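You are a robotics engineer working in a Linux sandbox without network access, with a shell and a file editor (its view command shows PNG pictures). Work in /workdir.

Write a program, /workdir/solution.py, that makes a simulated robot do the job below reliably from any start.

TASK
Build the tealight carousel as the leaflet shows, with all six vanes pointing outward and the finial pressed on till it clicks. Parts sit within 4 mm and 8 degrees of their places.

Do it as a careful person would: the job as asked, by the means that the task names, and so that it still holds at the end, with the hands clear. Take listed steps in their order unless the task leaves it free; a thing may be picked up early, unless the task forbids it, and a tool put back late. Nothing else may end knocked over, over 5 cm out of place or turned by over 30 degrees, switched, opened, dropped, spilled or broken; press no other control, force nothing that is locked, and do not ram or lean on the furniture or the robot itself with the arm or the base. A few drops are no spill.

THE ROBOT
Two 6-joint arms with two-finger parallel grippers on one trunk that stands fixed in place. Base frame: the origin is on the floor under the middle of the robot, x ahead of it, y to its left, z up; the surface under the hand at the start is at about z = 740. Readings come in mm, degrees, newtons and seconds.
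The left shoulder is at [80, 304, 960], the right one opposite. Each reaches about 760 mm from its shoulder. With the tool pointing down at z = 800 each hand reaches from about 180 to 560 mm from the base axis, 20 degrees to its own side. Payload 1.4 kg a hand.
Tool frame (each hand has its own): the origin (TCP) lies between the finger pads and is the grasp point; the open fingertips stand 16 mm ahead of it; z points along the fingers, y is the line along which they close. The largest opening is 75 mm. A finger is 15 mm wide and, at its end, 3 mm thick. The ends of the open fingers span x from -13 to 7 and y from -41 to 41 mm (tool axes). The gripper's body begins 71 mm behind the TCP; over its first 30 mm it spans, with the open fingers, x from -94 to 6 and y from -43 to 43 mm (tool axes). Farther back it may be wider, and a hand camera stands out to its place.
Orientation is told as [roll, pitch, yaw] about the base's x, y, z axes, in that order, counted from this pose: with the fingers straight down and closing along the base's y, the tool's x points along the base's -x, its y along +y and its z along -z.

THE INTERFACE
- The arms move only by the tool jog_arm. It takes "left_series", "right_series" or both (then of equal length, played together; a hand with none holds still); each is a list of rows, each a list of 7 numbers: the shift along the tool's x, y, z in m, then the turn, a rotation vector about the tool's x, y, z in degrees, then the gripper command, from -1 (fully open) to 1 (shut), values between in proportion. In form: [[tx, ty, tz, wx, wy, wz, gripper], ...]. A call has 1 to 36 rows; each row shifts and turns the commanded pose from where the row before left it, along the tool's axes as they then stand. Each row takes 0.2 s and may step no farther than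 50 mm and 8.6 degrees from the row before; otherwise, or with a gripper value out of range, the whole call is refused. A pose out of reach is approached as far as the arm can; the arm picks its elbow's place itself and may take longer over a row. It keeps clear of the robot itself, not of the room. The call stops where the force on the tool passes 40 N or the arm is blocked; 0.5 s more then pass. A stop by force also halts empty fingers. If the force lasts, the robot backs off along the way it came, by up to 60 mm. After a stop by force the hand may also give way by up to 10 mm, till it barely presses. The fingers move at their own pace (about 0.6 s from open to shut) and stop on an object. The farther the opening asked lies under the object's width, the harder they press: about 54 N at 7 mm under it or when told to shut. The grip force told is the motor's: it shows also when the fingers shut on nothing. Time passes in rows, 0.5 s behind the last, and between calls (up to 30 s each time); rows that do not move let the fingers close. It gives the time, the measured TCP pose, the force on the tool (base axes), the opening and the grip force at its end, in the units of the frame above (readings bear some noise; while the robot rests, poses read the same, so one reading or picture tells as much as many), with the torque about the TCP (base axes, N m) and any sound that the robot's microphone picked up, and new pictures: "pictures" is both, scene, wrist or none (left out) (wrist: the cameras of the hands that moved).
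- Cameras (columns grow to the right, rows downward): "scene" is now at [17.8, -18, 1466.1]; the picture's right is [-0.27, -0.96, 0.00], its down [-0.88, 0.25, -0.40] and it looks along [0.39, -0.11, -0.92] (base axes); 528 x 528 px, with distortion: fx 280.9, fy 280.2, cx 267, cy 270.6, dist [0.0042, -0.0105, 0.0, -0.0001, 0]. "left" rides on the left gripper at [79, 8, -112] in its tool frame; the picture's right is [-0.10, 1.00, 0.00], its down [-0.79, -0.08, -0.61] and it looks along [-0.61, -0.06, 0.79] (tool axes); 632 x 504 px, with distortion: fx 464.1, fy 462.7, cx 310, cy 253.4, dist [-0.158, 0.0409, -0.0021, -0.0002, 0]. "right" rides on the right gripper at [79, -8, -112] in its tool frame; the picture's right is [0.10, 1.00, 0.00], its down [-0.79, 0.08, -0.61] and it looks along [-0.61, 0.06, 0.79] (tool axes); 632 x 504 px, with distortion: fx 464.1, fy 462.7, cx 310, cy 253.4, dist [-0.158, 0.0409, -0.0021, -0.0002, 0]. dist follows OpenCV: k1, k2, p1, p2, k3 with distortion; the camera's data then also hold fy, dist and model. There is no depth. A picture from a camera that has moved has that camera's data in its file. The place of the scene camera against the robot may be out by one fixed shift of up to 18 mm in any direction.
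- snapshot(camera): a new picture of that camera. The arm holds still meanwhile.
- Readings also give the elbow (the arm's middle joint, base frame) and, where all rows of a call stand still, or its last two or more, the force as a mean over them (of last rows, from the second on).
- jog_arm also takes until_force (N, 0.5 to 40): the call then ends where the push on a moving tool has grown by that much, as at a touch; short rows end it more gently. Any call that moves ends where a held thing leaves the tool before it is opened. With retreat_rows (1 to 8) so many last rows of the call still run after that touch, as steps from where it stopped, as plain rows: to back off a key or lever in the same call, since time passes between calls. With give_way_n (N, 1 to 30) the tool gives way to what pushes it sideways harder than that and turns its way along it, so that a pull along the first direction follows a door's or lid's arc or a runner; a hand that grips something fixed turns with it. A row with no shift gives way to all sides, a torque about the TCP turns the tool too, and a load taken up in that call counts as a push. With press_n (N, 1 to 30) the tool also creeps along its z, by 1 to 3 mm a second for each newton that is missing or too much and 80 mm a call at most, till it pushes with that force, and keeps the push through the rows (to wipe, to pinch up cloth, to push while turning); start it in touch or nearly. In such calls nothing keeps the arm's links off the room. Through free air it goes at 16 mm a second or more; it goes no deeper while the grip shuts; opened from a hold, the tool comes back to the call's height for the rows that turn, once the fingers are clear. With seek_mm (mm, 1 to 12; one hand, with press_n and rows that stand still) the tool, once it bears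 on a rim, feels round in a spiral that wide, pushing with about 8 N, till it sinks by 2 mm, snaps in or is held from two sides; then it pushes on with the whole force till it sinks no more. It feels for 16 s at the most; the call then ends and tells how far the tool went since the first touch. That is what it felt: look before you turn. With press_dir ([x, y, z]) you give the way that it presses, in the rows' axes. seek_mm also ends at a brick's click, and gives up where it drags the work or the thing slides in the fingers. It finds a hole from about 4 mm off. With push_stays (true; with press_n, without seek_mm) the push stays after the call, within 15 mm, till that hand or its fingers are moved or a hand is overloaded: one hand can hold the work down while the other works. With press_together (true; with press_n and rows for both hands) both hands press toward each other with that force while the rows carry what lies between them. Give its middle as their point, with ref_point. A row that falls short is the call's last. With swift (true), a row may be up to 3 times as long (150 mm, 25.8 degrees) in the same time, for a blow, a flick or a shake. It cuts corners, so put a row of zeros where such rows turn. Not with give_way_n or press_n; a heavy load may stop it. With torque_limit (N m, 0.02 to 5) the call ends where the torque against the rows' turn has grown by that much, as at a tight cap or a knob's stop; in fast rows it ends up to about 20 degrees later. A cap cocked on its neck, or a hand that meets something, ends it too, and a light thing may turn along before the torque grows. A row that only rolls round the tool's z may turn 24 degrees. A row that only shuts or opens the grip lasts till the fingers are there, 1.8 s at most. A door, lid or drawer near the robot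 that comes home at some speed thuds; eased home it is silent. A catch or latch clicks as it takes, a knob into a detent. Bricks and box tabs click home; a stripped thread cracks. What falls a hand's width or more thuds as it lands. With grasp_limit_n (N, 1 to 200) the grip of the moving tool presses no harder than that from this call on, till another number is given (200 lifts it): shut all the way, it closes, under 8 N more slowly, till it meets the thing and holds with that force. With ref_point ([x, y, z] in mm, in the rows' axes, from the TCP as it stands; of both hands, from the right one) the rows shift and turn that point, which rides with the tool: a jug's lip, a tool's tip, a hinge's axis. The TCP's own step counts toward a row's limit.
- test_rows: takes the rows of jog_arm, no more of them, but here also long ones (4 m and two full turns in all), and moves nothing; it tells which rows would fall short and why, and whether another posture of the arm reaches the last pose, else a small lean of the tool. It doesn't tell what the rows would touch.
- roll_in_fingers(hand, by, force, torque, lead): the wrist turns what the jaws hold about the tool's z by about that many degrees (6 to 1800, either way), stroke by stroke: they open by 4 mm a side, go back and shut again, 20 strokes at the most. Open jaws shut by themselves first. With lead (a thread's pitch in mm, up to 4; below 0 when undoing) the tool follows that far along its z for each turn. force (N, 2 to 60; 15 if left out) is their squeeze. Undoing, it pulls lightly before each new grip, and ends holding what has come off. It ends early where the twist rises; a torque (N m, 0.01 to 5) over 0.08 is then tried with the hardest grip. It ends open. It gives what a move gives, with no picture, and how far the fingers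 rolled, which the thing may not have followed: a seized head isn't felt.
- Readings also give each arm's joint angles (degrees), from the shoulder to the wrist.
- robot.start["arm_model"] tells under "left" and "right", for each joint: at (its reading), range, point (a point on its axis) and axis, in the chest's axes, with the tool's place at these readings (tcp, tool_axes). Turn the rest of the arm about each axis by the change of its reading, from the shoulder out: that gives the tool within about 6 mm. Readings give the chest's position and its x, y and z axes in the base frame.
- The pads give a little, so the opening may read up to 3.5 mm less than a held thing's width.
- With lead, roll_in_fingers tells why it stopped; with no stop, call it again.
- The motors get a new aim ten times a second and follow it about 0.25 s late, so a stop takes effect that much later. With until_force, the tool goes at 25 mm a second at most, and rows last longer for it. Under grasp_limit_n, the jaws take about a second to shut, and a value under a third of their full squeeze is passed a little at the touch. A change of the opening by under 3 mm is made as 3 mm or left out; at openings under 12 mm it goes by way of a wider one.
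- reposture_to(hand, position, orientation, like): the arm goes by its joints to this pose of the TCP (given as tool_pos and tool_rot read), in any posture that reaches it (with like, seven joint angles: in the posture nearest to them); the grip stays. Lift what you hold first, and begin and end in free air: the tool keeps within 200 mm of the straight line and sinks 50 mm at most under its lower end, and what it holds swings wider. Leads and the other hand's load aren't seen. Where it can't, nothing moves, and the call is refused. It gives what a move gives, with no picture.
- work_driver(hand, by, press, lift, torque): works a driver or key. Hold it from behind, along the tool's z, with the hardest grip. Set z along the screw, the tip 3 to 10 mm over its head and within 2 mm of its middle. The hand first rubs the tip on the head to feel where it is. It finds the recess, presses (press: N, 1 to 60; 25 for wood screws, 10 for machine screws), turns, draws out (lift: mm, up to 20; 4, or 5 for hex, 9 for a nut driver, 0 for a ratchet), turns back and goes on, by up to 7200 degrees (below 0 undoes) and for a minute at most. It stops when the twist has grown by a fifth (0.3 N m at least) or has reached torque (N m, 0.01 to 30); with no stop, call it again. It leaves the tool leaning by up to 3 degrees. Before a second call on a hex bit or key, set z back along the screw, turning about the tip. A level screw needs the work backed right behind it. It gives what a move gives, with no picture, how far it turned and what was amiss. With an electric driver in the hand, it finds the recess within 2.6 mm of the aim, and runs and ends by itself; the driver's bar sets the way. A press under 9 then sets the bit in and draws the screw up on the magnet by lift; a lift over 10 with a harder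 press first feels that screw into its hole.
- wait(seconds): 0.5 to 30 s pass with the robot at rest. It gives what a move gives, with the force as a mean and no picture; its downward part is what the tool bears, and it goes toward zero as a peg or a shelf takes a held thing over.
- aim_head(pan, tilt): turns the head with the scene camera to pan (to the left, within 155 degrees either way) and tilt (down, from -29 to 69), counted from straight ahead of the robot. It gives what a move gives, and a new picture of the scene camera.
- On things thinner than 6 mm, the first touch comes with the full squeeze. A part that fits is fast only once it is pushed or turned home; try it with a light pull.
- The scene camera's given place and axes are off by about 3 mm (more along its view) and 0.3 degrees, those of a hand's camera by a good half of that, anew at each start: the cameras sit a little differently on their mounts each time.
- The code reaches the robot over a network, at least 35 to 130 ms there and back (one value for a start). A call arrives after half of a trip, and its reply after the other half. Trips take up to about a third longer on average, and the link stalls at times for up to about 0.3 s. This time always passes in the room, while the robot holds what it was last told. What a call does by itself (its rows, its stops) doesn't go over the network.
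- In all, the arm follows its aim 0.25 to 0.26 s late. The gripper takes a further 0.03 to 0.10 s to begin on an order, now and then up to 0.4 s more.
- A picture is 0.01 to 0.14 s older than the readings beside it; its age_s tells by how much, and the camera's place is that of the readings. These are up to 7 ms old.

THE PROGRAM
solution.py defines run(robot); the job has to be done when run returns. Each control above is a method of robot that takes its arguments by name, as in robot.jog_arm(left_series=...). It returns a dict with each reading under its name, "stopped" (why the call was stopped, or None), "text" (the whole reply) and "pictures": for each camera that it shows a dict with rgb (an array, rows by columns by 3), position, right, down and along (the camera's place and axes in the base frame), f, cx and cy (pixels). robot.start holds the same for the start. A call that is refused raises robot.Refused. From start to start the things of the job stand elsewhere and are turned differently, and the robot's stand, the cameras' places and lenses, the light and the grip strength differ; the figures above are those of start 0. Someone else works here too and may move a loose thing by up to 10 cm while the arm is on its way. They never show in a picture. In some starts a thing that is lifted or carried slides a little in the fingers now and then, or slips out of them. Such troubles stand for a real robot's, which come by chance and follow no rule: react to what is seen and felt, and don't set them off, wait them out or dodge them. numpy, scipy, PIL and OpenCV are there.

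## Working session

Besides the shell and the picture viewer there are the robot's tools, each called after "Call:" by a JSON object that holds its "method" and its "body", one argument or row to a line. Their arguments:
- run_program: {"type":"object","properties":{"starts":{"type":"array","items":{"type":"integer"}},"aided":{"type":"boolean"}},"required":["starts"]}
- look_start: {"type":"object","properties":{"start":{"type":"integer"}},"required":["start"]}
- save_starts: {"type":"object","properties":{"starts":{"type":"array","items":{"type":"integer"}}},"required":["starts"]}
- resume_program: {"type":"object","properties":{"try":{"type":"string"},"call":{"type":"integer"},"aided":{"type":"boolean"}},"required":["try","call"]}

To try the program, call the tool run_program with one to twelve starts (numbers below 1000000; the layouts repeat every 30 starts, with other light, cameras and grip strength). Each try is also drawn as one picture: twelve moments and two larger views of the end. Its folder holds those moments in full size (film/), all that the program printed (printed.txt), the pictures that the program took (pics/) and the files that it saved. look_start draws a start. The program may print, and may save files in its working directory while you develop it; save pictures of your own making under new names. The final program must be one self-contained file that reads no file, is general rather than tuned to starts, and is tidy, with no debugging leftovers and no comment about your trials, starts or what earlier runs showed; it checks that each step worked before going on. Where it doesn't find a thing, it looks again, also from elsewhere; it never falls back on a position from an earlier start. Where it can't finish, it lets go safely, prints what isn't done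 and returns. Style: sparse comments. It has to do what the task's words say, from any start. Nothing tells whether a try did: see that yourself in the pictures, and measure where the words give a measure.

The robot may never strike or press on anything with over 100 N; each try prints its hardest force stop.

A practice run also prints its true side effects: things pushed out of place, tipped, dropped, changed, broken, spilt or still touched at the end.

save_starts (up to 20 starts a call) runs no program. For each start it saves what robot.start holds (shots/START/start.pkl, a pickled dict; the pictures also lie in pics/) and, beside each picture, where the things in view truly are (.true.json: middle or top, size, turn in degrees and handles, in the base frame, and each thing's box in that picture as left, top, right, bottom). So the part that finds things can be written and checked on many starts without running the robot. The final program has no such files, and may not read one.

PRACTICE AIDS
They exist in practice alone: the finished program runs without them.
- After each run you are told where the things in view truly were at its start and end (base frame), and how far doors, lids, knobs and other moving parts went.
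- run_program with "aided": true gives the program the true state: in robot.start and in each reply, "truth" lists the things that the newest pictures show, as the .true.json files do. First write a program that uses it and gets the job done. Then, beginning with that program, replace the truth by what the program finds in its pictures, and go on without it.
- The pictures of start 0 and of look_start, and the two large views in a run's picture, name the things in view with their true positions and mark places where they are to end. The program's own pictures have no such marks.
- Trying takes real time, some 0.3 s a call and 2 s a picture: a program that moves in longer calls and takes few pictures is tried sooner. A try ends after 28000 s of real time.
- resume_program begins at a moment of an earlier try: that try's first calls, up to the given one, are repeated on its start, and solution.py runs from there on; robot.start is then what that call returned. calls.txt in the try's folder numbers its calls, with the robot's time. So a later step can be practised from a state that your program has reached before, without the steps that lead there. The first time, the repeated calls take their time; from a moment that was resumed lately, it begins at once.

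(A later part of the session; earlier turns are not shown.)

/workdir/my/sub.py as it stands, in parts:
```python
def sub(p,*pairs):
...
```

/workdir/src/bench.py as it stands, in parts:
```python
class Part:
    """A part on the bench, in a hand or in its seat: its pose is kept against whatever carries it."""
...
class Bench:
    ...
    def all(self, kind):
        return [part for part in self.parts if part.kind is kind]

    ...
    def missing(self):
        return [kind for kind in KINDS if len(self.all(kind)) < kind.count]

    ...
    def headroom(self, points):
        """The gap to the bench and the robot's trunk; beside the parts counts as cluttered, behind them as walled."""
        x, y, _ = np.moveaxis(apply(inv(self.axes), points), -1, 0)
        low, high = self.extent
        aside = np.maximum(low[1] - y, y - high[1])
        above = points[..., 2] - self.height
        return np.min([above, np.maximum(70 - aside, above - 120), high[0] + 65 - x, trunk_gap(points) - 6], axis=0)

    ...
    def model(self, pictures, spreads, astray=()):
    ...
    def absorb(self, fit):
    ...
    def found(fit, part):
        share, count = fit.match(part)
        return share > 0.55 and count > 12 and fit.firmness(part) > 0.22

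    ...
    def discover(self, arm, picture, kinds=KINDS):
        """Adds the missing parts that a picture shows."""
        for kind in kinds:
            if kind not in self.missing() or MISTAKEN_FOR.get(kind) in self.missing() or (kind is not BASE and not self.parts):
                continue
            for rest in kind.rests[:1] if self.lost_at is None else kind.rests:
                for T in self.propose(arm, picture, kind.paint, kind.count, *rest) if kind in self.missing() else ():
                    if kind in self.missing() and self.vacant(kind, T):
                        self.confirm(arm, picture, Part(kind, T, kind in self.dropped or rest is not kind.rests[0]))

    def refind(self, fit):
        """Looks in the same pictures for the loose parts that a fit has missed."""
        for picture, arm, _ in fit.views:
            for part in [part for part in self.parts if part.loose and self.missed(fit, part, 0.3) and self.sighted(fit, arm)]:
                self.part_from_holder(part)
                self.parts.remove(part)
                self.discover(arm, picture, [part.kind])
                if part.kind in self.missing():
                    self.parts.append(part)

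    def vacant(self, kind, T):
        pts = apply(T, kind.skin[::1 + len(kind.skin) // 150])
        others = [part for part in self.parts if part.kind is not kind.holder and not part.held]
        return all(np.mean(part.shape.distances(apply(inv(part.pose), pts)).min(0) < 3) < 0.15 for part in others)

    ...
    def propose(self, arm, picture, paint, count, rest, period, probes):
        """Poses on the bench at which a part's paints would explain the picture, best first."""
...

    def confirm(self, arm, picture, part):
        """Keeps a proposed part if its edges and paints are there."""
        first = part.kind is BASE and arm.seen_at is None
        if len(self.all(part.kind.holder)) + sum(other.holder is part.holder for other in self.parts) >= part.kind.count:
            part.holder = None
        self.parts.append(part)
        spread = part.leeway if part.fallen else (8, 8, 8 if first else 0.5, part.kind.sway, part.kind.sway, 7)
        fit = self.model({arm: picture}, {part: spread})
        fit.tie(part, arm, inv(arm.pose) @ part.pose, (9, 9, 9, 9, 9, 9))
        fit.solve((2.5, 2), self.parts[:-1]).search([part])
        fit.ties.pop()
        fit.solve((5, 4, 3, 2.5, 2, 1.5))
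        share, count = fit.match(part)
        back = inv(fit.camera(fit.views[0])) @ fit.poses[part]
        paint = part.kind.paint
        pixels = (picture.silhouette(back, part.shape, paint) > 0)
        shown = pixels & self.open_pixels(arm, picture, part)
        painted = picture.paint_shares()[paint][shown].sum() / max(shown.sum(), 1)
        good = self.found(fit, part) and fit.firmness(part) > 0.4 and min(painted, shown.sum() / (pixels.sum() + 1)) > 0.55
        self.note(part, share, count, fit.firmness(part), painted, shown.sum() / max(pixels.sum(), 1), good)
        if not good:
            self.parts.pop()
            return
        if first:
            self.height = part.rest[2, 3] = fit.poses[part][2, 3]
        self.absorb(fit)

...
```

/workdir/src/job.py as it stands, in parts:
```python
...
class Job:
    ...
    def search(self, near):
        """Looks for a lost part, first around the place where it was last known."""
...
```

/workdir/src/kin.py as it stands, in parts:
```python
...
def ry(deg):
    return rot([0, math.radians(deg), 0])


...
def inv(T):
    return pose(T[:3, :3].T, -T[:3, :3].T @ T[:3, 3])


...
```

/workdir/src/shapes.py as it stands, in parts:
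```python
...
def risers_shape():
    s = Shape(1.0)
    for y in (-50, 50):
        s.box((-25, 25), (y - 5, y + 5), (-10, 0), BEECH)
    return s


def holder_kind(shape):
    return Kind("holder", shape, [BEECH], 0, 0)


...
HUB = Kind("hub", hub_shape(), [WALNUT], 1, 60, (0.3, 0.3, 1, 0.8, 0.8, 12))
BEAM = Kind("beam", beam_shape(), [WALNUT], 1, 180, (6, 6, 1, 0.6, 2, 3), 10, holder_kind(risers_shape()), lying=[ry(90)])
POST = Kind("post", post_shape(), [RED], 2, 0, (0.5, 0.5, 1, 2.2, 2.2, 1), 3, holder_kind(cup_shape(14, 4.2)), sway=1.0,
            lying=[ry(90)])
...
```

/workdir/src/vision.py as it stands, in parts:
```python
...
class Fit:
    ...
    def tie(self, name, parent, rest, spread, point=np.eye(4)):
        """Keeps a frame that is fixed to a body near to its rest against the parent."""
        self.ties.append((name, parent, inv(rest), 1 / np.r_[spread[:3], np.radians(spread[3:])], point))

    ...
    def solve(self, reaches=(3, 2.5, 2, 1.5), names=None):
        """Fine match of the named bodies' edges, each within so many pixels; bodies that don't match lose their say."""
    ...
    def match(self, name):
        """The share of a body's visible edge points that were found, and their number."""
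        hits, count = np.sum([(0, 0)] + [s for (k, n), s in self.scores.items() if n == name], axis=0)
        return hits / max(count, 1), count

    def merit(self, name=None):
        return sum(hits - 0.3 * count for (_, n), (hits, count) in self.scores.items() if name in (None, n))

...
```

```bash
cd /workdir; cat src/paths.py src/arm.py; sed -n 278,291p src/job.py
```

```text
TRAVEL_GAPS = np.array([30, 18, 14])  # to the parts, the room and the other arm
ARM_GAP = 38.0  # kept between the two arms on top of any other gap


class Room:
    """The free space of one arm among the parts, the bench and the other arm."""

    def __init__(self, bench, arm, ignore=(), alone=False, ahead=()):
        """Ahead are postures that the other arm is about to take."""
        self.arm, self.bench = arm, bench
        solids = bench.solids(but=(arm.held, *ignore)) + [(part.pose, part.holder) for part in ignore if part.holder]
        skins = [apply(T, shape.skin) for T, shape in solids]
        self.tree = cKDTree(np.vstack(skins + [np.zeros(3)]), leafsize=32, balanced_tree=False)
        centres, radii = arm.partner.balls(np.array([arm.partner.q, *ahead]))
        self.others = None if alone else (centres.reshape(-1, 3), np.tile(radii, len(centres)))

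    def gaps(self, q, opening=None, load=None):
        """For each posture, the least gaps to the parts, to the room and to the other arm."""
        centres, radii = self.arm.balls(q, opening, load)
        joints = self.arm.chain.frames(q)[1]
        parts = self.tree.query(centres, distance_upper_bound=85)[0] - radii
        room = np.minimum(self.bench.headroom(centres), np.linalg.norm(centres - joints[:, :1], axis=2) - 62) - radii
        other = np.full(len(centres), np.inf) if self.others is None else self.apart(centres, radii)
        return np.c_[parts.min(1), np.minimum(room.min(1), self.arm.camera_gap(q)), other]

    def clearance(self, q, opening=None, load=None):
        return self.gaps(q, opening, load).min(1)

    def apart(self, centres, radii):
        gaps = (cdist(centres.reshape(-1, 3), self.others[0]) - self.others[1]).min(1)
        return (gaps.reshape(len(centres), -1) - radii).min(1) - ARM_GAP

    def route(self, goal):
        """A path of postures to the goal that keeps clear of everything, or None."""
        arm, load = self.arm, self.arm.load()
        ends = np.array([arm.q, goal])
        spare = self.gaps(ends, load=load)
        if spare[1].min() < 0:
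            return None

        def free(q):
            away = cdist(q * LEVER, ends * LEVER)
            needed = (spare - 2 + away[..., None] * [0.22, 0.1, 0.1] / spread).min(1)
            return (self.gaps(q, load=load) >= np.minimum(needed, TRAVEL_GAPS)).all(1)

        def between(a, b):
            q = np.linspace(a, b, int(np.linalg.norm((b - a) * LEVER) / 14) + 3)
            return free(q[1::4]).all() and free(q).all()

        random = np.random.default_rng(0)
        for spread in (1, 2, 3):
            if between(*ends):
                return [goal]
            nodes = arm.chain.fk(ends[0] + np.clip(random.uniform(-0.4, 1.4, (500, 1)), 0, 1) * (ends[1] - ends[0]))
            nodes[:, :3, 3] += (random.normal(0, 35, (500, 3)) + [0, 0, 50]) * spread * random.uniform(0.2, 1.3, (500, 1))
            nodes[:, :3, :3] = Rotation.from_rotvec(random.normal(0, 0.08 * spread, (500, 3))).as_matrix() @ nodes[:, :3, :3]
            ways_out = [shift(z=up) @ T @ shift(z=-back) for T in arm.chain.fk(ends) for up in (0, 50, 110) for back in (20, 60)]
            nodes = arm.chain.ik(np.concatenate([ways_out, nodes]))
            nodes = nodes[arm.chain.margin(nodes) > 3]
            nodes = np.vstack([ends, nodes[free(nodes)][:70]])
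            costs = cdist(nodes * LEVER, nodes * LEVER) + 60
            costs[0, 1] = costs[1, 0] = 0
            known = set()
            for _ in range(250):
                before = dijkstra(costs, indices=1, return_predecessors=True)[1]
                if before[0] < 0:
                    break
                path = [0]
                while path[-1] != 1:
                    path.append(before[path[-1]])
                for a, b in zip(path, path[1:]):
                    if (a, b) not in known and not between(nodes[a], nodes[b]):
                        costs[a, b] = costs[b, a] = 0
                        break
                    known.add((a, b))
                else:
                    return nodes[path[1:]]
        return None

    def viewpoint(self, points, beside=None, distances=(220, 270, 340, 420)):
        """A posture from which the camera sees the points and the base, if need be from another side than the eye beside."""
        arm, focus = self.arm, points.mean(0)
        poses, costs = [], []
        for bearing, dip in itertools.product(range(-180, 180, 10), (12, 20, 28, 36, 46, 58)):
            sight = rz(bearing) @ ry(dip) @ [1, 0, 0]
            apart = 1 if beside is None else np.linalg.norm(np.cross(sight, unit(focus - beside)))
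            for distance, above in itertools.product(distances, (-5, 4, 14)):
                hand = pointing(bearing, 52 - dip + above)
                hand[:3, 3] = focus - distance * sight - apply(hand, arm.mount[:3, 3])
                poses.append(hand)
                costs.append(distance / 10 + 70 * (1 - apart) + abs(dip - 28) / 4)
        poses = np.array(poses)
        q, cameras = arm.joints_for(poses), poses @ arm.mount
        costs = np.array(costs) - 0.4 * np.minimum(arm.chain.margin(q), 15) + 0.05 * np.abs(q[:, 5])
        for wanted, weight in [(points, 80)] + [(apply(base.pose, base.kind.sparse[::20]), 20) for base in self.bench.all(BASE)]:
            x, y, z = np.moveaxis((wanted - cameras[:, None, :3, 3]) @ cameras[:, :3, :3], -1, 0)
            costs += weight * np.mean((np.abs(x) > 0.66 * z) | (np.abs(y + 0.1 * z) > 0.44 * z), axis=1)
        order = [k for k in np.argsort(costs) if arm.chain.margin(q[k]) > 4][:240]
        best, least = None, np.inf
        for k in np.array(order, int)[(self.gaps(q[order], WIDE_OPEN) > TRAVEL_GAPS + 5).all(1)] if order else []:
            if costs[k] < least:
                cost = costs[k] + 60 * np.mean(self.bench.hidden(arm, poses[k], points))
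                if cost < least:
                    best, least = q[k], cost
        return best
# How far the command has to lead each joint, rising and falling, before the joint follows.
LEAD_UP = np.array([0.42, 1.15, 0.62, 0.9, 0.7, 0.85])
LEAD_DOWN = np.array([0.42, 1.6, 1.1, 0.9, 0.7, 0.85])
# Millimetres that a degree of each joint is worth at the hand.
LEVER = np.array([7.0, 7.0, 6.0, 4.5, 4.0, 3.0])
STIFFNESS = np.array([80, 80, 80, 10, 10, 10])  # N m per radian
WIDE_OPEN = 75.0


class Trouble(Exception):
    pass


def lead(way):
    return (LEAD_UP - LEAD_DOWN) / 2 + way * (LEAD_UP + LEAD_DOWN) / 2


class Arm:
    """One arm: its readings, the command that it trails, and how far off its camera has found the readings."""

    def __init__(self, robot, side):
        self.robot, self.side = robot, side
        self.chain = Chain(robot.start, side)
        self.aim = self.chain.ik(self.chain.home)
        self.grip = -1.0
        self.held = self.partner = None
        self.snapped, self.way = False, np.ones(6)
        self.offsets, self.error, self.seen_at = np.zeros(6), np.eye(4), None
        self.take(robot.start)
        self.calibrate(Picture(robot.start["pictures"][side]))

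    def take(self, reply):
        self.reply = reply
        self.read = read_pose(reply, self.side)
        self.q = self.chain.ik(self.read)
        self.opening = float(reply[self.side + "_opening"])
        self.force = np.array(reply[self.side + "_wrist_force"], float)

    def calibrate(self, picture):
        """Places the camera on the hand by the outline of the fingers."""
        self.mount = inv(self.read) @ picture.read
        fit = Fit()
        fit.add("hand", np.eye(4), hand_shape(self.opening, self.side))
        fit.shapes["hand"].balls = np.zeros((0, 4))
        fit.add("camera", self.mount, spread=(1.6, 1.6, 1.6, 0.17, 0.17, 0.17))
        fit.view(picture, "camera", np.eye(4))
        self.calibrated = fit.search().solve().match("hand")[0] > 0.65
        if self.calibrated:
            self.mount = fit.poses["camera"]

    @property
    def pose(self):
        return self.hand(self.q)

    def hand(self, q):
        """Where the hand truly is at these joint readings."""
        return self.chain.fk(q + self.offsets) @ self.error

    def settle(self, T):
        """Takes the hand's true pose, and lays its offset from the readings on the joints as far as that is plausible."""
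        weights = np.repeat([0.33, 80], 3)
        moved = inv(self.read) @ self.chain.fk(self.q + np.eye(6))
        J = np.array([twist(step) * weights for step in moved]).T
        self.offsets = np.linalg.solve(J.T @ J + np.diag([0.25] * 3 + [0.11] * 3), J.T @ (twist(inv(self.read) @ T) * weights))
        self.error = inv(self.chain.fk(self.q + self.offsets)) @ T

    @property
    def eye(self):
        return apply(self.pose, self.mount[:3, 3])

    def doubt(self):
        moved = 100 if self.seen_at is None else np.abs(self.q - self.seen_at).max()
        return [min(0.6 + 0.15 * moved, 5)] * 3 + [min(0.2 + 0.05 * moved, 3 if self.seen_at is None else 1.3)] * 3

    def joints_for(self, T):
        return self.chain.ik(T @ inv(self.error)) - self.offsets

    def camera_gap(self, q):
        """How much nearer to its trunk the robot would let the camera come, for each posture."""
        return trunk_gap((self.chain.frames(q)[0] @ self.mount)[:, :3, 3]) - 50

    def load(self):
        """Points of the held part in the tool frame."""
        return None if self.held is None else apply(self.held.local, self.held.kind.sparse)

    def balls(self, q, opening=None, load=None):
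        """Centres and radii of balls that fill forearm, hand and load, for each posture."""
        T, joints = self.chain.frames(q + self.offsets)
        T = T @ self.error
        own = hand_balls(self.opening if opening is None else opening)
        if load is not None:
            own = np.vstack([own, np.c_[load, np.ones(len(load))]])
        along = np.linspace(0, 1, 6)[:, None]
        links = np.concatenate([joints[:, 1:2] + along * (joints[:, 2:3] - joints[:, 1:2]), joints[:, 3:]], 1)
        centres = own[:, :3] @ T[:, :3, :3].transpose(0, 2, 1) + T[:, None, :3, 3]
        return np.concatenate([links, centres], 1), np.r_[np.full(7, 46.0), own[:, 3]]

    def send(self, aims, **options):
        """Commands a series of postures, one to a row."""
        rows = []
        for aim in np.clip(aims, self.chain.low + 0.5, self.chain.high - 0.5):
            step = twist(inv(self.chain.fk(self.aim)) @ self.chain.fk(aim))
            count = int(max(np.linalg.norm(step[:3]) / 44, np.linalg.norm(step[3:]) / 0.135)) + 1
            stations = self.chain.fk(np.linspace(self.aim, aim, count + 1))
            steps = [twist(inv(a) @ b) for a, b in zip(stations, stations[1:])]
            rows += [[*map(float, s[:3] / 1000), *map(float, np.degrees(s[3:])), self.grip] for s in steps]
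            self.aim = np.array(aim)
        for first in range(0, len(rows), 36):
            reply = self.robot.jog_arm(**{self.side + "_series": rows[first:first + 36]}, **options)
            for arm in (self, self.partner):
                arm.take(reply)
            self.snapped |= "heard" in reply["text"] and ("snap" in reply["text"] or "click" in reply["text"])
            if reply["stopped"] or "out of reach" in reply["text"]:
                self.aim = self.q + lead(0)
                raise Trouble(f"the {self.side} arm was stopped: {reply['stopped'] or 'out of reach'}")
            if self.held and not self.holds(self.held):
                raise Trouble(f"the {self.held.kind.name} has left the fingers")

    def holds(self, part):
        return self.opening > GRIPS[part.kind].width - 5.5

    def leading(self, path, pace):
        """Aims along a path of postures at so many mm a row, each joint led by its friction."""
        aims = []
        for a, b in zip(path, path[1:]):
            length = np.linalg.norm((b - a) * LEVER)
            way = np.clip((b - a) / 0.3, -1, 1)
            if not aims:
                aims.append(a + lead(0.7 * way))
            count = int(length / pace + (1 if length < 2 * pace else 2))
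            share = np.arange(1, count + 1) / count
            share = share if count < 4 else share - 0.12 * np.sin(2 * np.pi * share)
            aims += [a + s * (b - a) + lead(way) for s in share]
        return aims

    def rest_at(self, aims, goal):
        """Plays the aims, then takes the lead off so that the joints don't creep on."""
        self.send(aims + [aims[-1], goal + lead(0)])

    def follow(self, path, pace=30.0, free=True):
        path = np.vstack([self.q, path])
        self.rest_at(self.leading(path, pace), path[-1])
        if free:
            self.resync(0.7 * (np.abs(path[-1] - path[-2]) > 1.5))

    def resync(self, trust):
        """Corrects the tracked command by where the joints have come to rest in free air."""
        ahead = self.aim - self.q
        ahead += trust * (lead(0) - ahead)
        self.aim = self.q + np.clip(ahead, -LEAD_DOWN - 0.15, LEAD_UP + 0.15)

    def line(self, T, pace=12.0, free=True):
        """Moves the hand straight to a pose."""
        start = self.pose
        step = np.r_[T[:3, 3] - start[:3, 3], rotvec(start[:3, :3].T @ T[:3, :3])]
        count = int(np.linalg.norm(step[:3]) / 25) + 1
        poses = [pose(start[:3, :3] @ rot(s * step[3:]), start[:3, 3] + s * step[:3]) for s in np.arange(1, count + 1) / count]
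        self.follow(self.joints_for(np.array(poses)), pace, free)

    def approach(self, T, back, point=(0, 0, 0), again=False, beyond=0.0):
        """Backs off and ramps slowly to a pose or a share beyond; all joints slide, so each trails by a repeatable way."""
        goal, top = self.joints_for(np.array([T, back]))
        if self.chain.margin(goal) < -2:
            raise Trouble(f"the {self.side} arm can't reach so far")
        ways = self.way[None] if again else 1 - 2 * (np.arange(64)[:, None] >> np.arange(6) & 1)
        ways = np.where((goal - top) * ways > (-0.8 if again else -0.4), ways, -ways)
        starts = goal - ways * np.maximum((goal - top) * ways, 1.0)
        strays = (self.hand(starts) @ np.r_[point, 1])[:, :3] - apply(back, point)
        best = np.argmin(np.linalg.norm(strays, axis=1) - strays[:, 2])
        start, self.way = starts[best], ways[best]
        top = np.where((goal - top) * self.way < 0.4, goal, top)
        goal = goal + beyond * (goal - top)
        aims = self.leading([self.q, top], 10) + [start + lead(-self.way)] * 2
        aims += [q + lead(self.way) for q in (*np.linspace(start, top, 3), *np.linspace(top, goal, 9)[1:])]
        self.rest_at(aims, goal)

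    def reach(self, T, back, tolerance, point=(0, 0, 0), tries=4):
        """Brings a point of the hand to its place, approaching afresh until it is near enough; tells if the way is free."""
        for attempt in range(tries):
            self.approach(T, back, point, attempt > 0)
            miss = apply(T, point) - apply(self.pose, point)
            self.note('reach', miss)
            if attempt and miss[2] < -4.5:
                return False
            self.resync(0.6 if attempt else 0.9)
            if np.linalg.norm(miss) < tolerance:
                break
        return True

    def press(self, point, forces):
        """Pushes straight down with a point of the hand, harder and harder until something snaps home."""
        start = self.q.copy()
        for force in forces:
            heights = (self.chain.fk(self.q + np.r_[np.zeros((1, 6)), 0.01 * np.eye(6)]) @ np.r_[point, 1])[:, 2]
            levers = (heights[1:] - heights[0]) / math.radians(0.01) / 1000
            aim = start + lead(0) - np.degrees(force * levers / STIFFNESS)
            self.send([*np.linspace(self.aim, aim, 4)[1:], aim, aim])
            self.note('press', force, self.force, self.q - start)
            if self.snapped:
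                break
        self.send(np.linspace(self.aim, start + lead(0), 5)[1:])
        return self.snapped

    def note(self, *args):
        pass

    def fingers(self, opening, **options):
        self.grip = float(np.clip(1 - 2 * opening / WIDE_OPEN, -1, 1))
        self.send([self.aim] * 2, **options)

    def picture(self):
        reply = self.robot.snapshot(camera=self.side)
        return Picture(reply["pictures"][self.side])
        for halt in self.halts(seat):
            first = self.choose_turn(part.parent, halt) if part.held else self.choose_grasp(part, halt)
            second = first and self.choose_grasp(part, seat, halt.pose)
            if second:
                options.append((first[0] + second[0], first, halt))
        if options:
            _, first, halt = min(options, key=lambda option: option[0])
            self.place(part.parent if part.held else self.lift(self.grab(part, *first[1:])), halt)
        return bool(options)

    def fetch(self, seat):
        """Has a part ready in a hand for the seat, and returns that arm."""
        for arm in self.arms:
            if arm.held and not ((self.offers > 2 or not self.choose_turn(arm, seat)) and self.detour(arm.held, seat)):
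```

```bash
cd /workdir; for f in my/b.sh my/harness.py my/plan.py my/carry.py my/drops.py my/full.py my/stop.py my/dev.py; do echo "#### $f"; cat $f; done; ls runs | tail -30; ls
```

```text
#### my/b.sh
#!/bin/bash
cd /workdir; my/build.sh src/kin.py src/vision.py src/shapes.py src/arm.py src/bench.py src/paths.py src/job.py "$@"
#### my/harness.py
import pickle, os, time, sys
np.set_printoptions(precision=2, suppress=True, linewidth=200)
cv2.setNumThreads(1)
OUT = open('out.txt', 'w', buffering=1)
def log(*a):
    print(*[np.round(x, 2) if isinstance(x, (float, np.floating)) else x for x in a], file=OUT)
class Counted:
    def __init__(self, robot, n=0):
        self._r, self.n, self.start, self.truth, self.t = robot, n, robot.start, None, 0
        self.Refused = robot.Refused
    def __getattr__(self, name):
        f = getattr(self._r, name)
        def call(**k):
            r = f(**k); self.n += 1
            if r.get('truth'): self.truth = {**(self.truth or {}), **{t['name']: t for t in r['truth']}}; self.fresh = [t['name'] for t in r['truth']]
            if r.get('stopped'): log('  STOPPED', self.n, r['stopped'])
            if name != 'snapshot':
                self.t = r.get('time', self.t)
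                extra = [l for l in r['text'].split('\n') if not l.startswith(('time:', 'left_', 'right_', 'chest ', 'head pan')) and l.strip() and 'joints allow' not in l]
                if extra: log('  text', self.n, ' | '.join(extra)[:400])
            return r
        return call
def deg6(t): return t * [1, 1, 1, 57.3, 57.3, 57.3]
def overlay(fit, view):
    pic = view[0]; im = cv2.resize(pic.rgb[:, :, ::-1], None, fx=1.5, fy=1.5, interpolation=cv2.INTER_CUBIC)
    for n in fit.shapes:
        p = fit.samples(view, n)
        if not len(p): continue
        uv, nr, _ = fit.imaged(view, n, p); off, w = pic.find_edges(uv, nr, p[:, 6:], 1.5)
        for (u, v), o, ww in zip(uv, off, w):
            cv2.circle(im, (int(((u + 0.5) * 1.5 - 0.5) * 16), int(((v + 0.5) * 1.5 - 0.5) * 16)), 8, (0, 255, 0) if abs(o) < 0.8 and ww > 0.25 else (255, 0, 255), -1, cv2.LINE_AA, 4)
    return im[::-1, ::-1]
STATE = {}
ALL = KINDS + [TURNTABLE.holder, POST.holder, VANE.holder, BEAM.holder]
def state_of(job):
    b = job.bench; names = {k: i for i, k in enumerate(ALL)}
    ref = lambda p: None if p is None else p.side if isinstance(p, Arm) else b.parts.index(p)
    arms = [{**{k: v for k, v in vars(a).items() if k not in ('robot', 'chain', 'held', 'reply', 'partner')}, 'chain': vars(a.chain), 'held': ref(a.held)} for a in job.arms]
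    parts = [{**{k: v for k, v in vars(p).items() if k not in ('shape',)}, 'kind': names[p.kind], 'holder': p.holder is not None, 'parent': ref(p.parent)} for p in b.parts]
    fixtures = []
    return dict(arms=arms, parts=parts, fixtures=fixtures, bench={k: [names[x] for x in v] if k == 'dropped' else v for k, v in vars(b).items() if k not in ('arms', 'parts', 'fixtures')}, n=getattr(job.robot, 'n', 0), spots=job.spots)
def job_from(st, robot=None):
    job = Job.__new__(Job); job.robot = robot; job.arms = []; job.spots = st.get('spots', []); job.doubted = []; job.unseen = []; job.shunned = []; job.attempt = job.offers = 0; job.random = np.random.default_rng(0)
    for d in st['arms']:
        a = Arm.__new__(Arm); a.way = np.ones(6); a.offsets = np.zeros(6); vars(a).update(d); a.chain = Chain.__new__(Chain); vars(a.chain).update(d['chain']); a.robot = robot; job.arms.append(a)
    job.arms[0].partner, job.arms[1].partner = job.arms[::-1]
    b = job.bench = Bench(job.arms); vars(b).update(st['bench']); b.dropped = {ALL[k] for k in st['bench'].get('dropped', ())}; b.axes = st['bench'].get('frame', b.axes) if 'axes' not in st['bench'] else b.axes
    job.spots = [s if np.ndim(s) == 2 else shift(*s, b.height) for s in job.spots]
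    b.parts = [Part.__new__(Part) for _ in st['parts']]
    deref = lambda r: None if r is None else job.arms[r == 'right'] if isinstance(r, str) else b.parts[r]
    for p, d in zip(b.parts, st['parts']):
        vars(p).update({'fallen': False, 'home': d['rest'][:3, 3], **d}); p.kind = ALL[d['kind']]; p.shape = p.kind.shape; p.holder = p.kind.holder.shape if d['holder'] else None; p.parent = deref(d['parent'])
    for a in job.arms: a.held = deref(a.held)
    b.parts += [Part(KINDS[i].holder, shift(*T[:3, 3]) @ spin(heading(T))) for T, i in st['fixtures']]
    return job
def checkpoint(job, tag=''):
    pickle.dump(state_of(job), open(f'state_{job.robot.n}.pkl', 'wb'))
def resumed(robot, run, n):
    return job_from(pickle.load(open(f'/workdir/runs/{run}/state_{n}.pkl', 'rb')), Counted(robot, n))
_look = Bench.look
def traced_look(self, arms, unsure=(), focus=(), pictures=None, **k):
    job = STATE['job']; t0 = time.process_time()
    pictures = pictures or {arm: arm.picture() for arm in arms}
    before = {a: a.pose for a in arms}; held = {a.held: a.held.local for a in self.arms if a.held}
    st = state_of(job); st['unsure'] = [self.parts.index(p) for p in unsure]
    st['focus'] = [self.parts.index(p) for p in focus]
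    st['pictures'] = {a.side: {**{k: v for k, v in vars(p).items() if k not in ('soft', 'gradients', 'paints', 'rgb')}, 'png': cv2.imencode('.png', p.rgb)[1]} for a, p in pictures.items()}
    n = job.robot.n
    if STATE.get('keep', True): pickle.dump(st, open(f'look_{n}.pkl', 'wb'))
    fit = _look(self, arms, unsure, focus, pictures, **k)
    text = ''
    for i, (_, a, _) in enumerate(fit.views):
        h, c = np.sum([(0, 0)] + [s for (j, p), s in fit.scores.items() if j == i and not p.held], axis=0)
        d = deg6(twist(inv(before[a]) @ a.pose)); text += f' {a.side[0]} {h}/{c} d={np.linalg.norm(d[:3]):.1f}mm,{np.linalg.norm(d[3:]):.1f}°'
    for p, l in held.items(): text += f' held {fit.match(p)[0]:.2f}/{fit.match(p)[1]} {deg6(twist(l @ inv(p.local))).round(1)}'
    bad = [f'{p.kind.name}{self.parts.index(p)}:{fit.match(p)[0]:.2f}/{fit.match(p)[1]}' for p in self.parts if fit.match(p)[1] > 25 and fit.match(p)[0] < 0.6]
    log(f'  look {n}{text}', *bad, f'{time.process_time() - t0:.1f}s')
    return fit
Bench.look = traced_look
Arm.note = lambda self, *a: log('     ', *a)
def job_note(self, *a):
    log('' if a[0] in ('GRASP', 'END', 'TROUBLE', 'STEER', 'AGAIN', 'VERIFY', 'RAKE') else '   ', *a, f'[{self.robot.n} t={self.robot.t:.0f}]' if a[0] in ('GRASP', 'END', 'TROUBLE') else '')
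    if a[0] in ('END', 'TROUBLE'): checkpoint(self)
    if a[0] in ('TROUBLE', 'AGAIN', 'VERIFY', 'RAKE'): print(a[0], self.robot.n, *a[1:])
Job.note = job_note
Bench.note = lambda self, p, *a: log('      found' if a[-1] else '      reject', p.kind.name, p.pose[:2, 3].round(0), np.round(a[:-1], 2)) if a[-1] or a[0] > 0.55 else None
def truth_map(job, truth):
    t = [t for t in truth if t['name'] == 'carousel base'][0]
    M = pose(rz(wrap(t['yaw'] + 90, 180)), t['centre'][:2] + [749]); b = job.bench; b.height = 749.0
    L = [(BASE, 0, 0, 0)] + [(TEALIGHT, x, y, 0) for x in (-140, -68) for y in (165, 237)] + [(POST, -135, y, 0) for y in (310, 370)]
    L += [(TURNTABLE, 20, 330, 0), (HUB, 50, 195, 40), (FINIAL, 120, 270, 0), (BEAM, 125, -260, 0)] + [(VANE, x, y, 0) for x in (-150, -25) for y in (-180, -260, -340)]
    b.parts = [Part(k, M @ shift(x, y) @ spin(a) @ k.standing) for k, x, y, a in L]; b.measure_area()
def aided_start(robot):
    job = STATE['job'] = Job(Counted(robot))
    s = int(os.getcwd().split('start')[-1]) % 30
    import json, glob
    truth_map(job, [t for f in glob.glob(f'/workdir/shots/{s}/pics/*.true.json') for t in json.load(open(f))['things']])
    for a, y in zip(job.arms, (-35, 0)):
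        a.follow([a.joints_for(pointing(y, 0, np.r_[(a.chain.foot + rz(y) @ [235, 0, 0])[:2], 1010]))]); job.bench.look([a])
    return job
def offset_of(part, seat):
    T = inv(seat.pose) @ part.pose
    return f'off {T[:3, 3].round(2)} tilt {(T[:2, 2] * 57.3).round(2)} yaw {heading(T):.1f}'
def at_look(robot, run, n):
    job = STATE['job'] = job_from(pickle.load(open(f'/workdir/runs/{run}/look_{n}.pkl', 'rb')), Counted(robot, n))
    return job

def truly(robot, names=('top beam', 'spoked hub', 'tree turntable')):
    T = getattr(robot, 'truth', None) or {}
    return ' '.join(f"{n.split()[-1][:4]} {np.array(T[n]['centre'][:2])} {T[n]['yaw']}" for n in names if n in T and n in robot.fresh)
#### my/plan.py
SEED = 0
def PLAN(s): return [(BEAM, 5)]
#### my/carry.py
DROPS = {}
def nominal(job, kind):
    bench = job.bench; base = bench.all(BASE)[0]
    if kind is BEAM: return Seat(BEAM, base, shift(z=HOLE_FLOOR + BEAM_HEIGHT), [84], (0, 180))
    if kind is HUB: return Seat(HUB, base, shift(z=HOLE_FLOOR + SHOULDER), [45], np.arange(0, 360, 60))
    if kind is TURNTABLE: return Seat(kind, base, shift(z=HOLE_FLOOR), [14], heading(bench.axes) - heading(base.pose) + np.arange(0, 360, 120))
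    if kind is POST: return Seat(kind, base, shift(0, 80, HOLE_FLOOR), [14])
    if kind is TEALIGHT: return Seat(kind, base, shift(66, 56, SLAB), [6.2])
    if kind is FINIAL: return Seat(kind, base, shift(z=HOLE_FLOOR + SHOULDER + 36), [10])
    if kind is VANE: return Seat(kind, base, shift(z=HOLE_FLOOR + SHOULDER) @ spin(25 - heading(base.pose)) @ shift(36, 0, 16), [15.6], (0,))
def trips(job, kind, count, drop):
    seat = nominal(job, kind); arm = job.fetch(seat); here = arm.q.copy()
    _, turn, poses = job.choose_turn(arm, seat); job.make_way(arm, poses)
    there = arm.joints_for(shift(z=4) @ poses[1])
    if drop:
        share = drop.pop()
        arm.line(shift(z=15) @ arm.pose); job.travel(arm, arm.joints_for(shift(*(share * (arm.hand(there) - arm.pose)[:3, 3])) @ arm.pose))
        log('DROP', kind.name); arm.fingers(arm.opening + 25); arm.fingers(0)
    for k in range(count):
        job.travel(arm, there); job.bench.look([arm]); job.travel(arm, here); job.bench.look([arm])
    job.put_back(arm)
    log('BACK', kind.name)
def run(robot):
    t0 = time.time(); s = int(os.getcwd().split('start')[-1].split('_')[0])
    job = STATE['job'] = Job(Counted(robot)); job.survey()
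    for kind, count, drop in PLAN(s):
        try: job.persist(trips, job, kind, count, list(drop))
        except Trouble as t:
            print('FAILED', kind.name, t); log('FAILED', kind.name, t); job.finish()
            if job.bench.missing(): job.bench.parts += [Part(k, shift(2000, 0, 0)) for k in job.bench.missing()]
    print(job.robot.n, f't {job.robot.t:.0f} real {time.time() - t0:.0f} cpu {time.process_time():.0f}')
#### my/drops.py
def truth_of(job, name):
    t = (job.robot.truth or {}).get(name); return t and (t['centre'], t['yaw'], t['size'])
NAMES = {BEAM: 'top beam', TURNTABLE: 'tree turntable', HUB: 'spoked hub', POST: 'turned post', FINIAL: 'finial'}
def ready(job, kind):
    seat = nominal(job, kind); arm = job.fetch(seat)
    choice = job.choose_turn(arm, seat)
    if not choice: raise Trouble('seat out of reach')
    return arm
def run(robot):
    t0 = time.time(); s = int(os.getcwd().split('start')[-1].split('_')[0]); rnd = np.random.default_rng(s + SEED)
    job = STATE['job'] = Job(Counted(robot)); job.survey(); bench = job.bench; base = bench.all(BASE)[0].pose[:3, 3]
    for kind, count in PLAN(s):
        try:
            arm = job.persist(ready, job, kind); home = arm.held.pose[:3, 3].copy(); home[2] = bench.height
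            for k in range(count):
                part = arm.held
                for _ in range(300):
                    if kind is BEAM:
                        T = shift(*home + rnd.uniform([0, 20, 45], [35, 130, 90])) @ spin(rnd.uniform(-20, 20)) @ pose(ry(-rnd.uniform(0, 60))) @ spin(180 * (abs(heading(part.pose)) > 90))
                    else:
                        T = shift(*home + unit((base - home) * [1, 1, 0]) * rnd.uniform(20, 55) + [0, 0, rnd.uniform(40, 70)]) @ pose(rot(rnd.normal(0, 0.06, 3))) @ spin(heading(part.pose))
                    q = arm.joints_for(T @ inv(part.local))
                    if arm.chain.margin(q) > 3 and Room(bench, arm).clearance(q, arm.opening + 25, arm.load())[0] > 3: break
                job.travel(arm, q); log('DROP', kind.name, T[:3, 3], tilt(T))
                bench.lose(part); arm.fingers(arm.opening + 25); job.robot.wait(seconds=2)
                job.recover(); part = [p for p in bench.all(kind) if p.fallen][0]
                print('landed', kind.name, job.robot.n, apply(part.pose, kind.skin.mean(0)) - [0, 0, bench.height - 749], round(tilt(part.pose)), truth_of(job, NAMES[kind])[:2])
                arm = job.persist(ready, job, kind); print('  ready', job.robot.n)
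            job.put_back(arm)
        except Trouble as t:
            print('FAILED', kind.name, job.robot.n, t); log('FAILED', kind.name, t); job.finish()
            for k in bench.missing(): bench.parts.append(Part(k, shift(2000, 0, 0)))
    print(job.robot.n, f't {job.robot.t:.0f} real {time.time() - t0:.0f} cpu {time.process_time():.0f}')
#### my/full.py
def run(robot):
    t0 = time.time(); s = int(os.getcwd().split('start')[-1].split('_')[0])
    if s in RESUME: job = STATE['job'] = resumed(robot, *RESUME[s])
    else: job = STATE['job'] = Job(Counted(robot))
    try:
        for step in job.build():
            log('STEP', step, job.robot.n, f'real {time.time() - t0:.0f} cpu {time.process_time():.0f}')
            if step == STOP_AT: break
    except Trouble as t:
        print('FAILED', step, t); log('FAILED', step, t)
        job.finish()
    print('undone', job.undone(), job.robot.n, f't {job.robot.t:.0f} real {time.time() - t0:.0f} cpu {time.process_time():.0f}')
#### my/stop.py
STOP_AT = None
RESUME = {}
#### my/dev.py
import sys,pickle,json,glob,os,time
W='/workdir/'
for f in ['kin','vision','shapes','arm','bench','paths','job']:
    if os.path.exists(W+f'src/{f}.py'): exec(open(W+f'src/{f}.py').read())
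np.set_printoptions(precision=2,suppress=True,linewidth=200)
def loadpic(path):
    d=json.load(open(path[:-4]+'.json')); d['rgb']=cv2.imread(path)[:,:,::-1].copy(); return Picture(d)
def overlay(fit,view,scale=2,crop=None,flip=False,gain=1.0,names=None):
    pic=view[0]
    im=np.clip(pic.rgb[:,:,::-1].astype(float)*gain,0,255).astype(np.uint8)
    if crop is None: crop=(0,0,pic.width,pic.height)
    x0,y0,x1,y1=[int(c) for c in crop]; x0=max(x0,0); y0=max(y0,0)
    im=cv2.resize(im[y0:y1,x0:x1],None,fx=scale,fy=scale,interpolation=cv2.INTER_CUBIC)
    for n in (fit.shapes if names is None else names):
        p=fit.samples(view,n)
        if not len(p): continue
        uv,nr,_=fit.imaged(view,n,p); off,w=pic.find_edges(uv,nr,p[:,6:],1.5)
        for (u,v),o,ww in zip(uv,off,w):
            col=(0,255,0) if abs(o)<0.8 and ww>0.25 else (255,0,255)
            cv2.circle(im,(int(((u-x0+0.5)*scale-0.5)*16),int(((v-y0+0.5)*scale-0.5)*16)),12 if scale>1.5 else 6,col,-1,cv2.LINE_AA,4)
    return im[::-1,::-1].copy() if flip else im
def tile(ims,cols):
    h=max(i.shape[0] for i in ims); w=max(i.shape[1] for i in ims)
    S=np.zeros((h*((len(ims)+cols-1)//cols),w*cols,3),np.uint8)
    for k,i in enumerate(ims): S[k//cols*h:k//cols*h+i.shape[0],k%cols*w:k%cols*w+i.shape[1]]=i
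    return S
def crop(path,box,scale,gain=1,flip=True):
    im=cv2.imread(path)[box[1]:box[3],box[0]:box[2]]
    im=np.clip(255*(im/255.)**(1/gain),0,255).astype(np.uint8)
    im=cv2.resize(im,None,fx=scale,fy=scale,interpolation=cv2.INTER_CUBIC)
    return im[::-1,::-1].copy() if flip else im
def fit_dims(make,dims,fits,name_pred,keys=None,rounds=4,reach=2.5,verbose=True):
    """joint fit of shape dimensions; fits: list of Fit; bodies whose name passes name_pred use make(dims)"""
    dims=dict(dims); keys=keys or list(dims)
    for rnd in range(rounds):
        base=make(dims); vars_=[make({**dims,k:dims[k]+0.02}) for k in keys]
        HH=np.eye(len(keys))*0.05; gg=np.zeros(len(keys))
        for f in fits:
            for n in f.shapes:
                if name_pred(n): f.shapes[n]=base
            f.solve((reach,reach))
            idx=f.indexed(); m=6*len(idx); H=np.zeros((m+len(keys),)*2); g=np.zeros(m+len(keys))
            for v in f.views:
                for n in f.shapes:
                    mk=f.samples(v,n); pts,tans=mk[:,:3],mk[:,3:6]
                    if len(pts)<4: continue
                    uv,nr,_=f.imaged(v,n,mk); off,w=v[0].find_edges(uv,nr,mk[:,6:],reach)
                    miss,J,_=f.edge_rows(v,n,mk,uv+off[:,None]*nr,nr,idx)
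                    D=np.zeros((len(pts),len(keys)))
                    if name_pred(n):
                        eye=apply(inv(f.poses[n]),f.camera(v)[:3,3])
                        from scipy.spatial import cKDTree
                        for j,s in enumerate(vars_):
                            E_=s.edges(eye); P,T_=E_[:,:3],E_[:,3:6]
                            _,i=cKDTree(np.c_[P,3*T_]).query(np.c_[pts,3*tans])
                            dd=P[i]-pts; tu=tans/np.linalg.norm(tans,axis=1)[:,None]; dd-=tu*(dd*tu).sum(1)[:,None]
                            dd[np.linalg.norm(dd,axis=1)>0.05]=0
                            D[:,j]=((f.imaged(v,n,np.c_[pts+dd,tans])[0]-uv)*nr).sum(1)/0.02
                    J=np.c_[J,D]; w=w/(1+(miss/(0.35*reach))**2)**2
                    H+=J.T@(J*w[:,None]); g+=J.T@(miss*w)
            for t in f.ties:
                miss,J=f.tie_rows(t,idx); H[:m,:m]+=J.T@J; g[:m]+=J.T@miss
            A=np.linalg.inv(H[:m,:m]); B=H[m:,:m]
            HH+=H[m:,m:]-B@A@B.T; gg+=g[m:]-B@A@g[:m]
        d=np.linalg.solve(HH,gg); sd=np.sqrt(np.diag(np.linalg.inv(HH)))
        for k,x in zip(keys,d): dims[k]+=float(np.clip(x,-1,1))
    if verbose: print(' '.join(f'{k}={dims[k]:.2f}({s:.2f})' for k,s in zip(keys,sd)))
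    return dims
_logs={}
def getlog(run):
    if run not in _logs: _logs[run]=pickle.load(open(W+f'runs/{run}/log.pkl','rb'))
    return _logs[run]
def logged(run,k):
    L=getlog(run); e=L[k]; r=e[-1]; side=e[1]
    pic=Picture(r['pictures'][side]); T=read_pose(r,side); return pic,T,inv(T)@pic.read,r[side+'_opening']
def rectify(pic,cam,T,xs,zs,res=8):
    """view of the vertical plane through the axis of T, facing the camera"""
    eye=apply(inv(T),cam[:3,3]); u=unit([-eye[1],eye[0],0])
    X,Z=np.meshgrid(np.arange(xs[0],xs[1],1/res),np.arange(zs[1],zs[0],-1/res))
    P=X[...,None]*u+Z[...,None]*np.array([0,0,1.]); uv,_=pic.project(apply(inv(cam)@T,P))
    im=cv2.remap(pic.rgb[:,:,::-1].copy(),uv[...,0].astype(np.float32),uv[...,1].astype(np.float32),cv2.INTER_CUBIC)
    for z in range(int(np.ceil(zs[0]/10))*10,int(zs[1]),10):
        y=int((zs[1]-z)*res); cv2.line(im,(0,y),(14,y),(255,255,0),1); cv2.putText(im,str(z),(14,y+4),0,0.4,(255,255,0),1)
    for x in range(int(np.ceil(xs[0]/5))*5,int(xs[1]),5):
        c=int((x-xs[0])*res); cv2.line(im,(c,0),(c,10 if x else 25),(255,255,0),1)
    return im
def harness():
    global overlay
    ov=overlay; cwd=os.getcwd(); os.chdir('/tmp'); exec(open(W+'my/harness.py').read(),globals()); os.chdir(cwd); overlay=ov; Bench.look=_look
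def load_look(run,n):
    st=pickle.load(open(W+f'runs/{run}/look_{n}.pkl','rb')); job=job_from(st); pics={}
    for side,d in st['pictures'].items():
        p=Picture.__new__(Picture); vars(p).update(d); p.rgb=cv2.imdecode(d['png'],1); p.soft=cv2.GaussianBlur(p.rgb.astype(np.float32),(0,0),0.7); p.gradients=p.paints=None
        pics[job.arms[side=='right']]=p
    return job,dict(arms=list(pics),pictures=pics,unsure=[job.bench.parts[k] for k in st['unsure']],focus=[job.bench.parts[k] for k in st.get('focus',[])])
def around(fit,view,pt,half):
    uv=view[0].project(apply(inv(fit.camera(view)),np.array([pt])))[0][0]; return (uv[0]-half,uv[1]-half,uv[0]+half,uv[1]+half)
029_start8
030_start11
030_start15
030_start16
030_start17
030_start18
030_start21
030_start23
030_start25
030_start26
030_start28
030_start29
030_start8
031_start11
031_start16
031_start23
031_start28
031_start50
031_start8
032_start23
033_start23
034_start23
035_start23
036_start23
037_start23
038_start23
039_start11
039_start16
039_start20
039_start9
my
old
out.txt
pics
runs
shots
solution.py
src
start0
```

```bash
cd /workdir; cat > /tmp/e1.py <<'EOF'
exec(open('/workdir/my/sub.py').read())
sub('src/shapes.py', ("holder_kind(risers_shape()), lying=[ry(90)])", "holder_kind(risers_shape()),\n            lying=[ry(30), ry(60), ry(90)])"))
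sub('src/bench.py',
 (("            for rest in kind.rests[:1] if self.lost_at is None", "    def refind"),
  '''            parts = [Part(kind, T, kind in self.dropped or rest is not kind.rests[0])
                     for rest in (kind.rests[:1] if self.lost_at is None else kind.rests)
                     for T in self.propose(arm, picture, kind.paint, kind.count, *rest) if self.vacant(kind, T)]
            if len(parts) > 1 and any(part.fallen for part in parts):
                parts.sort(key=lambda part: -self.trial(arm, picture, part).merit(part))
            for part in parts:
                if kind in self.missing() and self.vacant(kind, part.pose):
                    self.confirm(arm, picture, part)

'''),
 ('''        others = [part for part in self.parts if part.kind is not kind.holder and not part.held]
        return all(''', '''        others = [part for part in self.parts if part.kind is not kind.holder and not part.held]
        return self.headroom(pts.mean(0) + [0, 0, 30]) > 0 and all('''),
 (("    def confirm(self", "        share, count = fit.match(part)\n        back"),
 '''    def trial(self, arm, picture, part):
        """Fits a proposed part to a picture, along with the known ones."""
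        if len(self.all(part.kind.holder)) + sum(other.holder is part.holder for other in self.parts) >= part.kind.count:
            part.holder = None
        spread = part.leeway if part.fallen else (8, 8, 0.5 if self.parts else 8, part.kind.sway, part.kind.sway, 7)
        self.parts.append(part)
        fit = self.model({arm: picture}, {part: spread})
        self.parts.pop()
        fit.tie(part, arm, inv(arm.pose) @ part.pose, (9, 9, 9, 9, 9, 9))
        fit.solve((2.5, 2), self.parts).search([part])
        fit.ties.pop()
        return fit.solve((5, 4, 3, 2.5, 2, 1.5))

    def confirm(self, arm, picture, part):
        """Keeps a proposed part if its edges and paints are there."""
        fit = self.trial(arm, picture, part)
'''),
 (("        if not good:\n", "    def note"), '''        if good:
            if not self.parts:
                self.height = part.rest[2, 3] = fit.poses[part][2, 3]
            self.parts.append(part)
            self.absorb(fit)

'''),
)
EOF
python3 /tmp/e1.py; cat my/sub.py; grep -n "first" src/bench.py; grep -n "DROP\|found\|reject\|TROUBLE" runs/039_start11/out.txt | tail -30
```

```text
def sub(p,*pairs):
    p='/workdir/'+p; s=open(p).read()
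    for a,b in pairs:
        if isinstance(a,tuple):
            assert s.count(a[0])==1,(p,a[0],s.count(a[0])); i=s.index(a[0]); j=s.index(a[1],i+1) if a[1] else len(s); s=s[:i]+b+s[j:]
        else:
            assert s.count(a)==1,(p,a,s.count(a)); s=s.replace(a,b)
    open(p,'w').write(s)
233:        """Fits the hands to the steady parts, then the other parts; the late hands are placed by their load first."""
330:        """Poses on the bench at which a part's paints would explain the picture, best first."""
195:      found beam [ 599. -340.] [ 0.79 99.    0.51  0.6   0.79]
198:      reject beam [ 607. -364.] [  0.68 281.     0.15   0.81   0.97]
199:      reject beam [ 588. -285.] [  0.56 183.     0.09   0.68   1.  ]
200:      reject beam [ 602. -382.] [  0.73 256.     0.31   0.58   0.94]
201:      reject beam [ 617. -367.] [  0.62 278.     0.22   0.58   0.94]
202:      reject beam [ 595. -356.] [  0.72 246.     0.13   0.58   0.93]
203: TROUBLE the beam is not where it was [181 t=505]
205:      reject beam [ 612. -375.] [  0.7  209.     0.51   0.5    0.72]
206:      reject beam [ 600. -353.] [  0.66 223.     0.19   0.47   0.74]
207:      reject beam [ 587. -302.] [  0.58 212.     0.25   0.41   0.66]
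208:      reject beam [ 606. -352.] [  0.66 216.     0.07   0.43   0.75]
210:      reject beam [ 585. -294.] [  0.56 116.     0.35   0.38   0.52]
213:      reject beam [ 651. -493.] [ 0.57 35.    0.53  0.3   0.51]
215:      reject beam [ 605. -356.] [  0.66 152.     0.15   0.59   0.82]
216:      reject beam [ 597. -330.] [  0.65 145.     0.12   0.59   0.67]
217:      reject beam [ 591. -305.] [  0.65 141.     0.15   0.57   0.62]
218:      reject beam [ 608. -380.] [  0.66 165.     0.22   0.59   0.91]
219:      reject beam [ 589. -280.] [  0.59 123.     0.06   0.53   0.54]
220:      reject beam [ 596. -350.] [  0.61 125.     0.61   0.52   0.77]
222:      reject beam [ 602. -342.] [  0.6  186.     0.18   0.56   0.91]
223:      reject beam [ 617. -402.] [  0.64 154.     0.21   0.61   0.73]
224:      reject beam [ 611. -405.] [  0.59 129.     0.25   0.54   0.72]
225:      reject beam [ 598. -355.] [  0.65 151.     0.62   0.53   0.82]
227:      reject beam [ 602. -370.] [  0.61 132.     0.46   0.48   0.53]
229:      reject beam [ 617. -395.] [  0.63 126.     0.18   0.44   0.9 ]
230:      reject beam [ 609. -371.] [  0.74 100.     0.39   0.53   0.88]
232:      found beam [ 598. -337.] [ 0.7  63.    0.55  0.6   0.86]
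235:      reject beam [ 612. -382.] [  0.71 306.     0.15   0.88   0.98]
236:      reject beam [ 599. -331.] [  0.62 245.     0.03   0.7    0.89]
237: TROUBLE the beam is not where it was [203 t=576]
```

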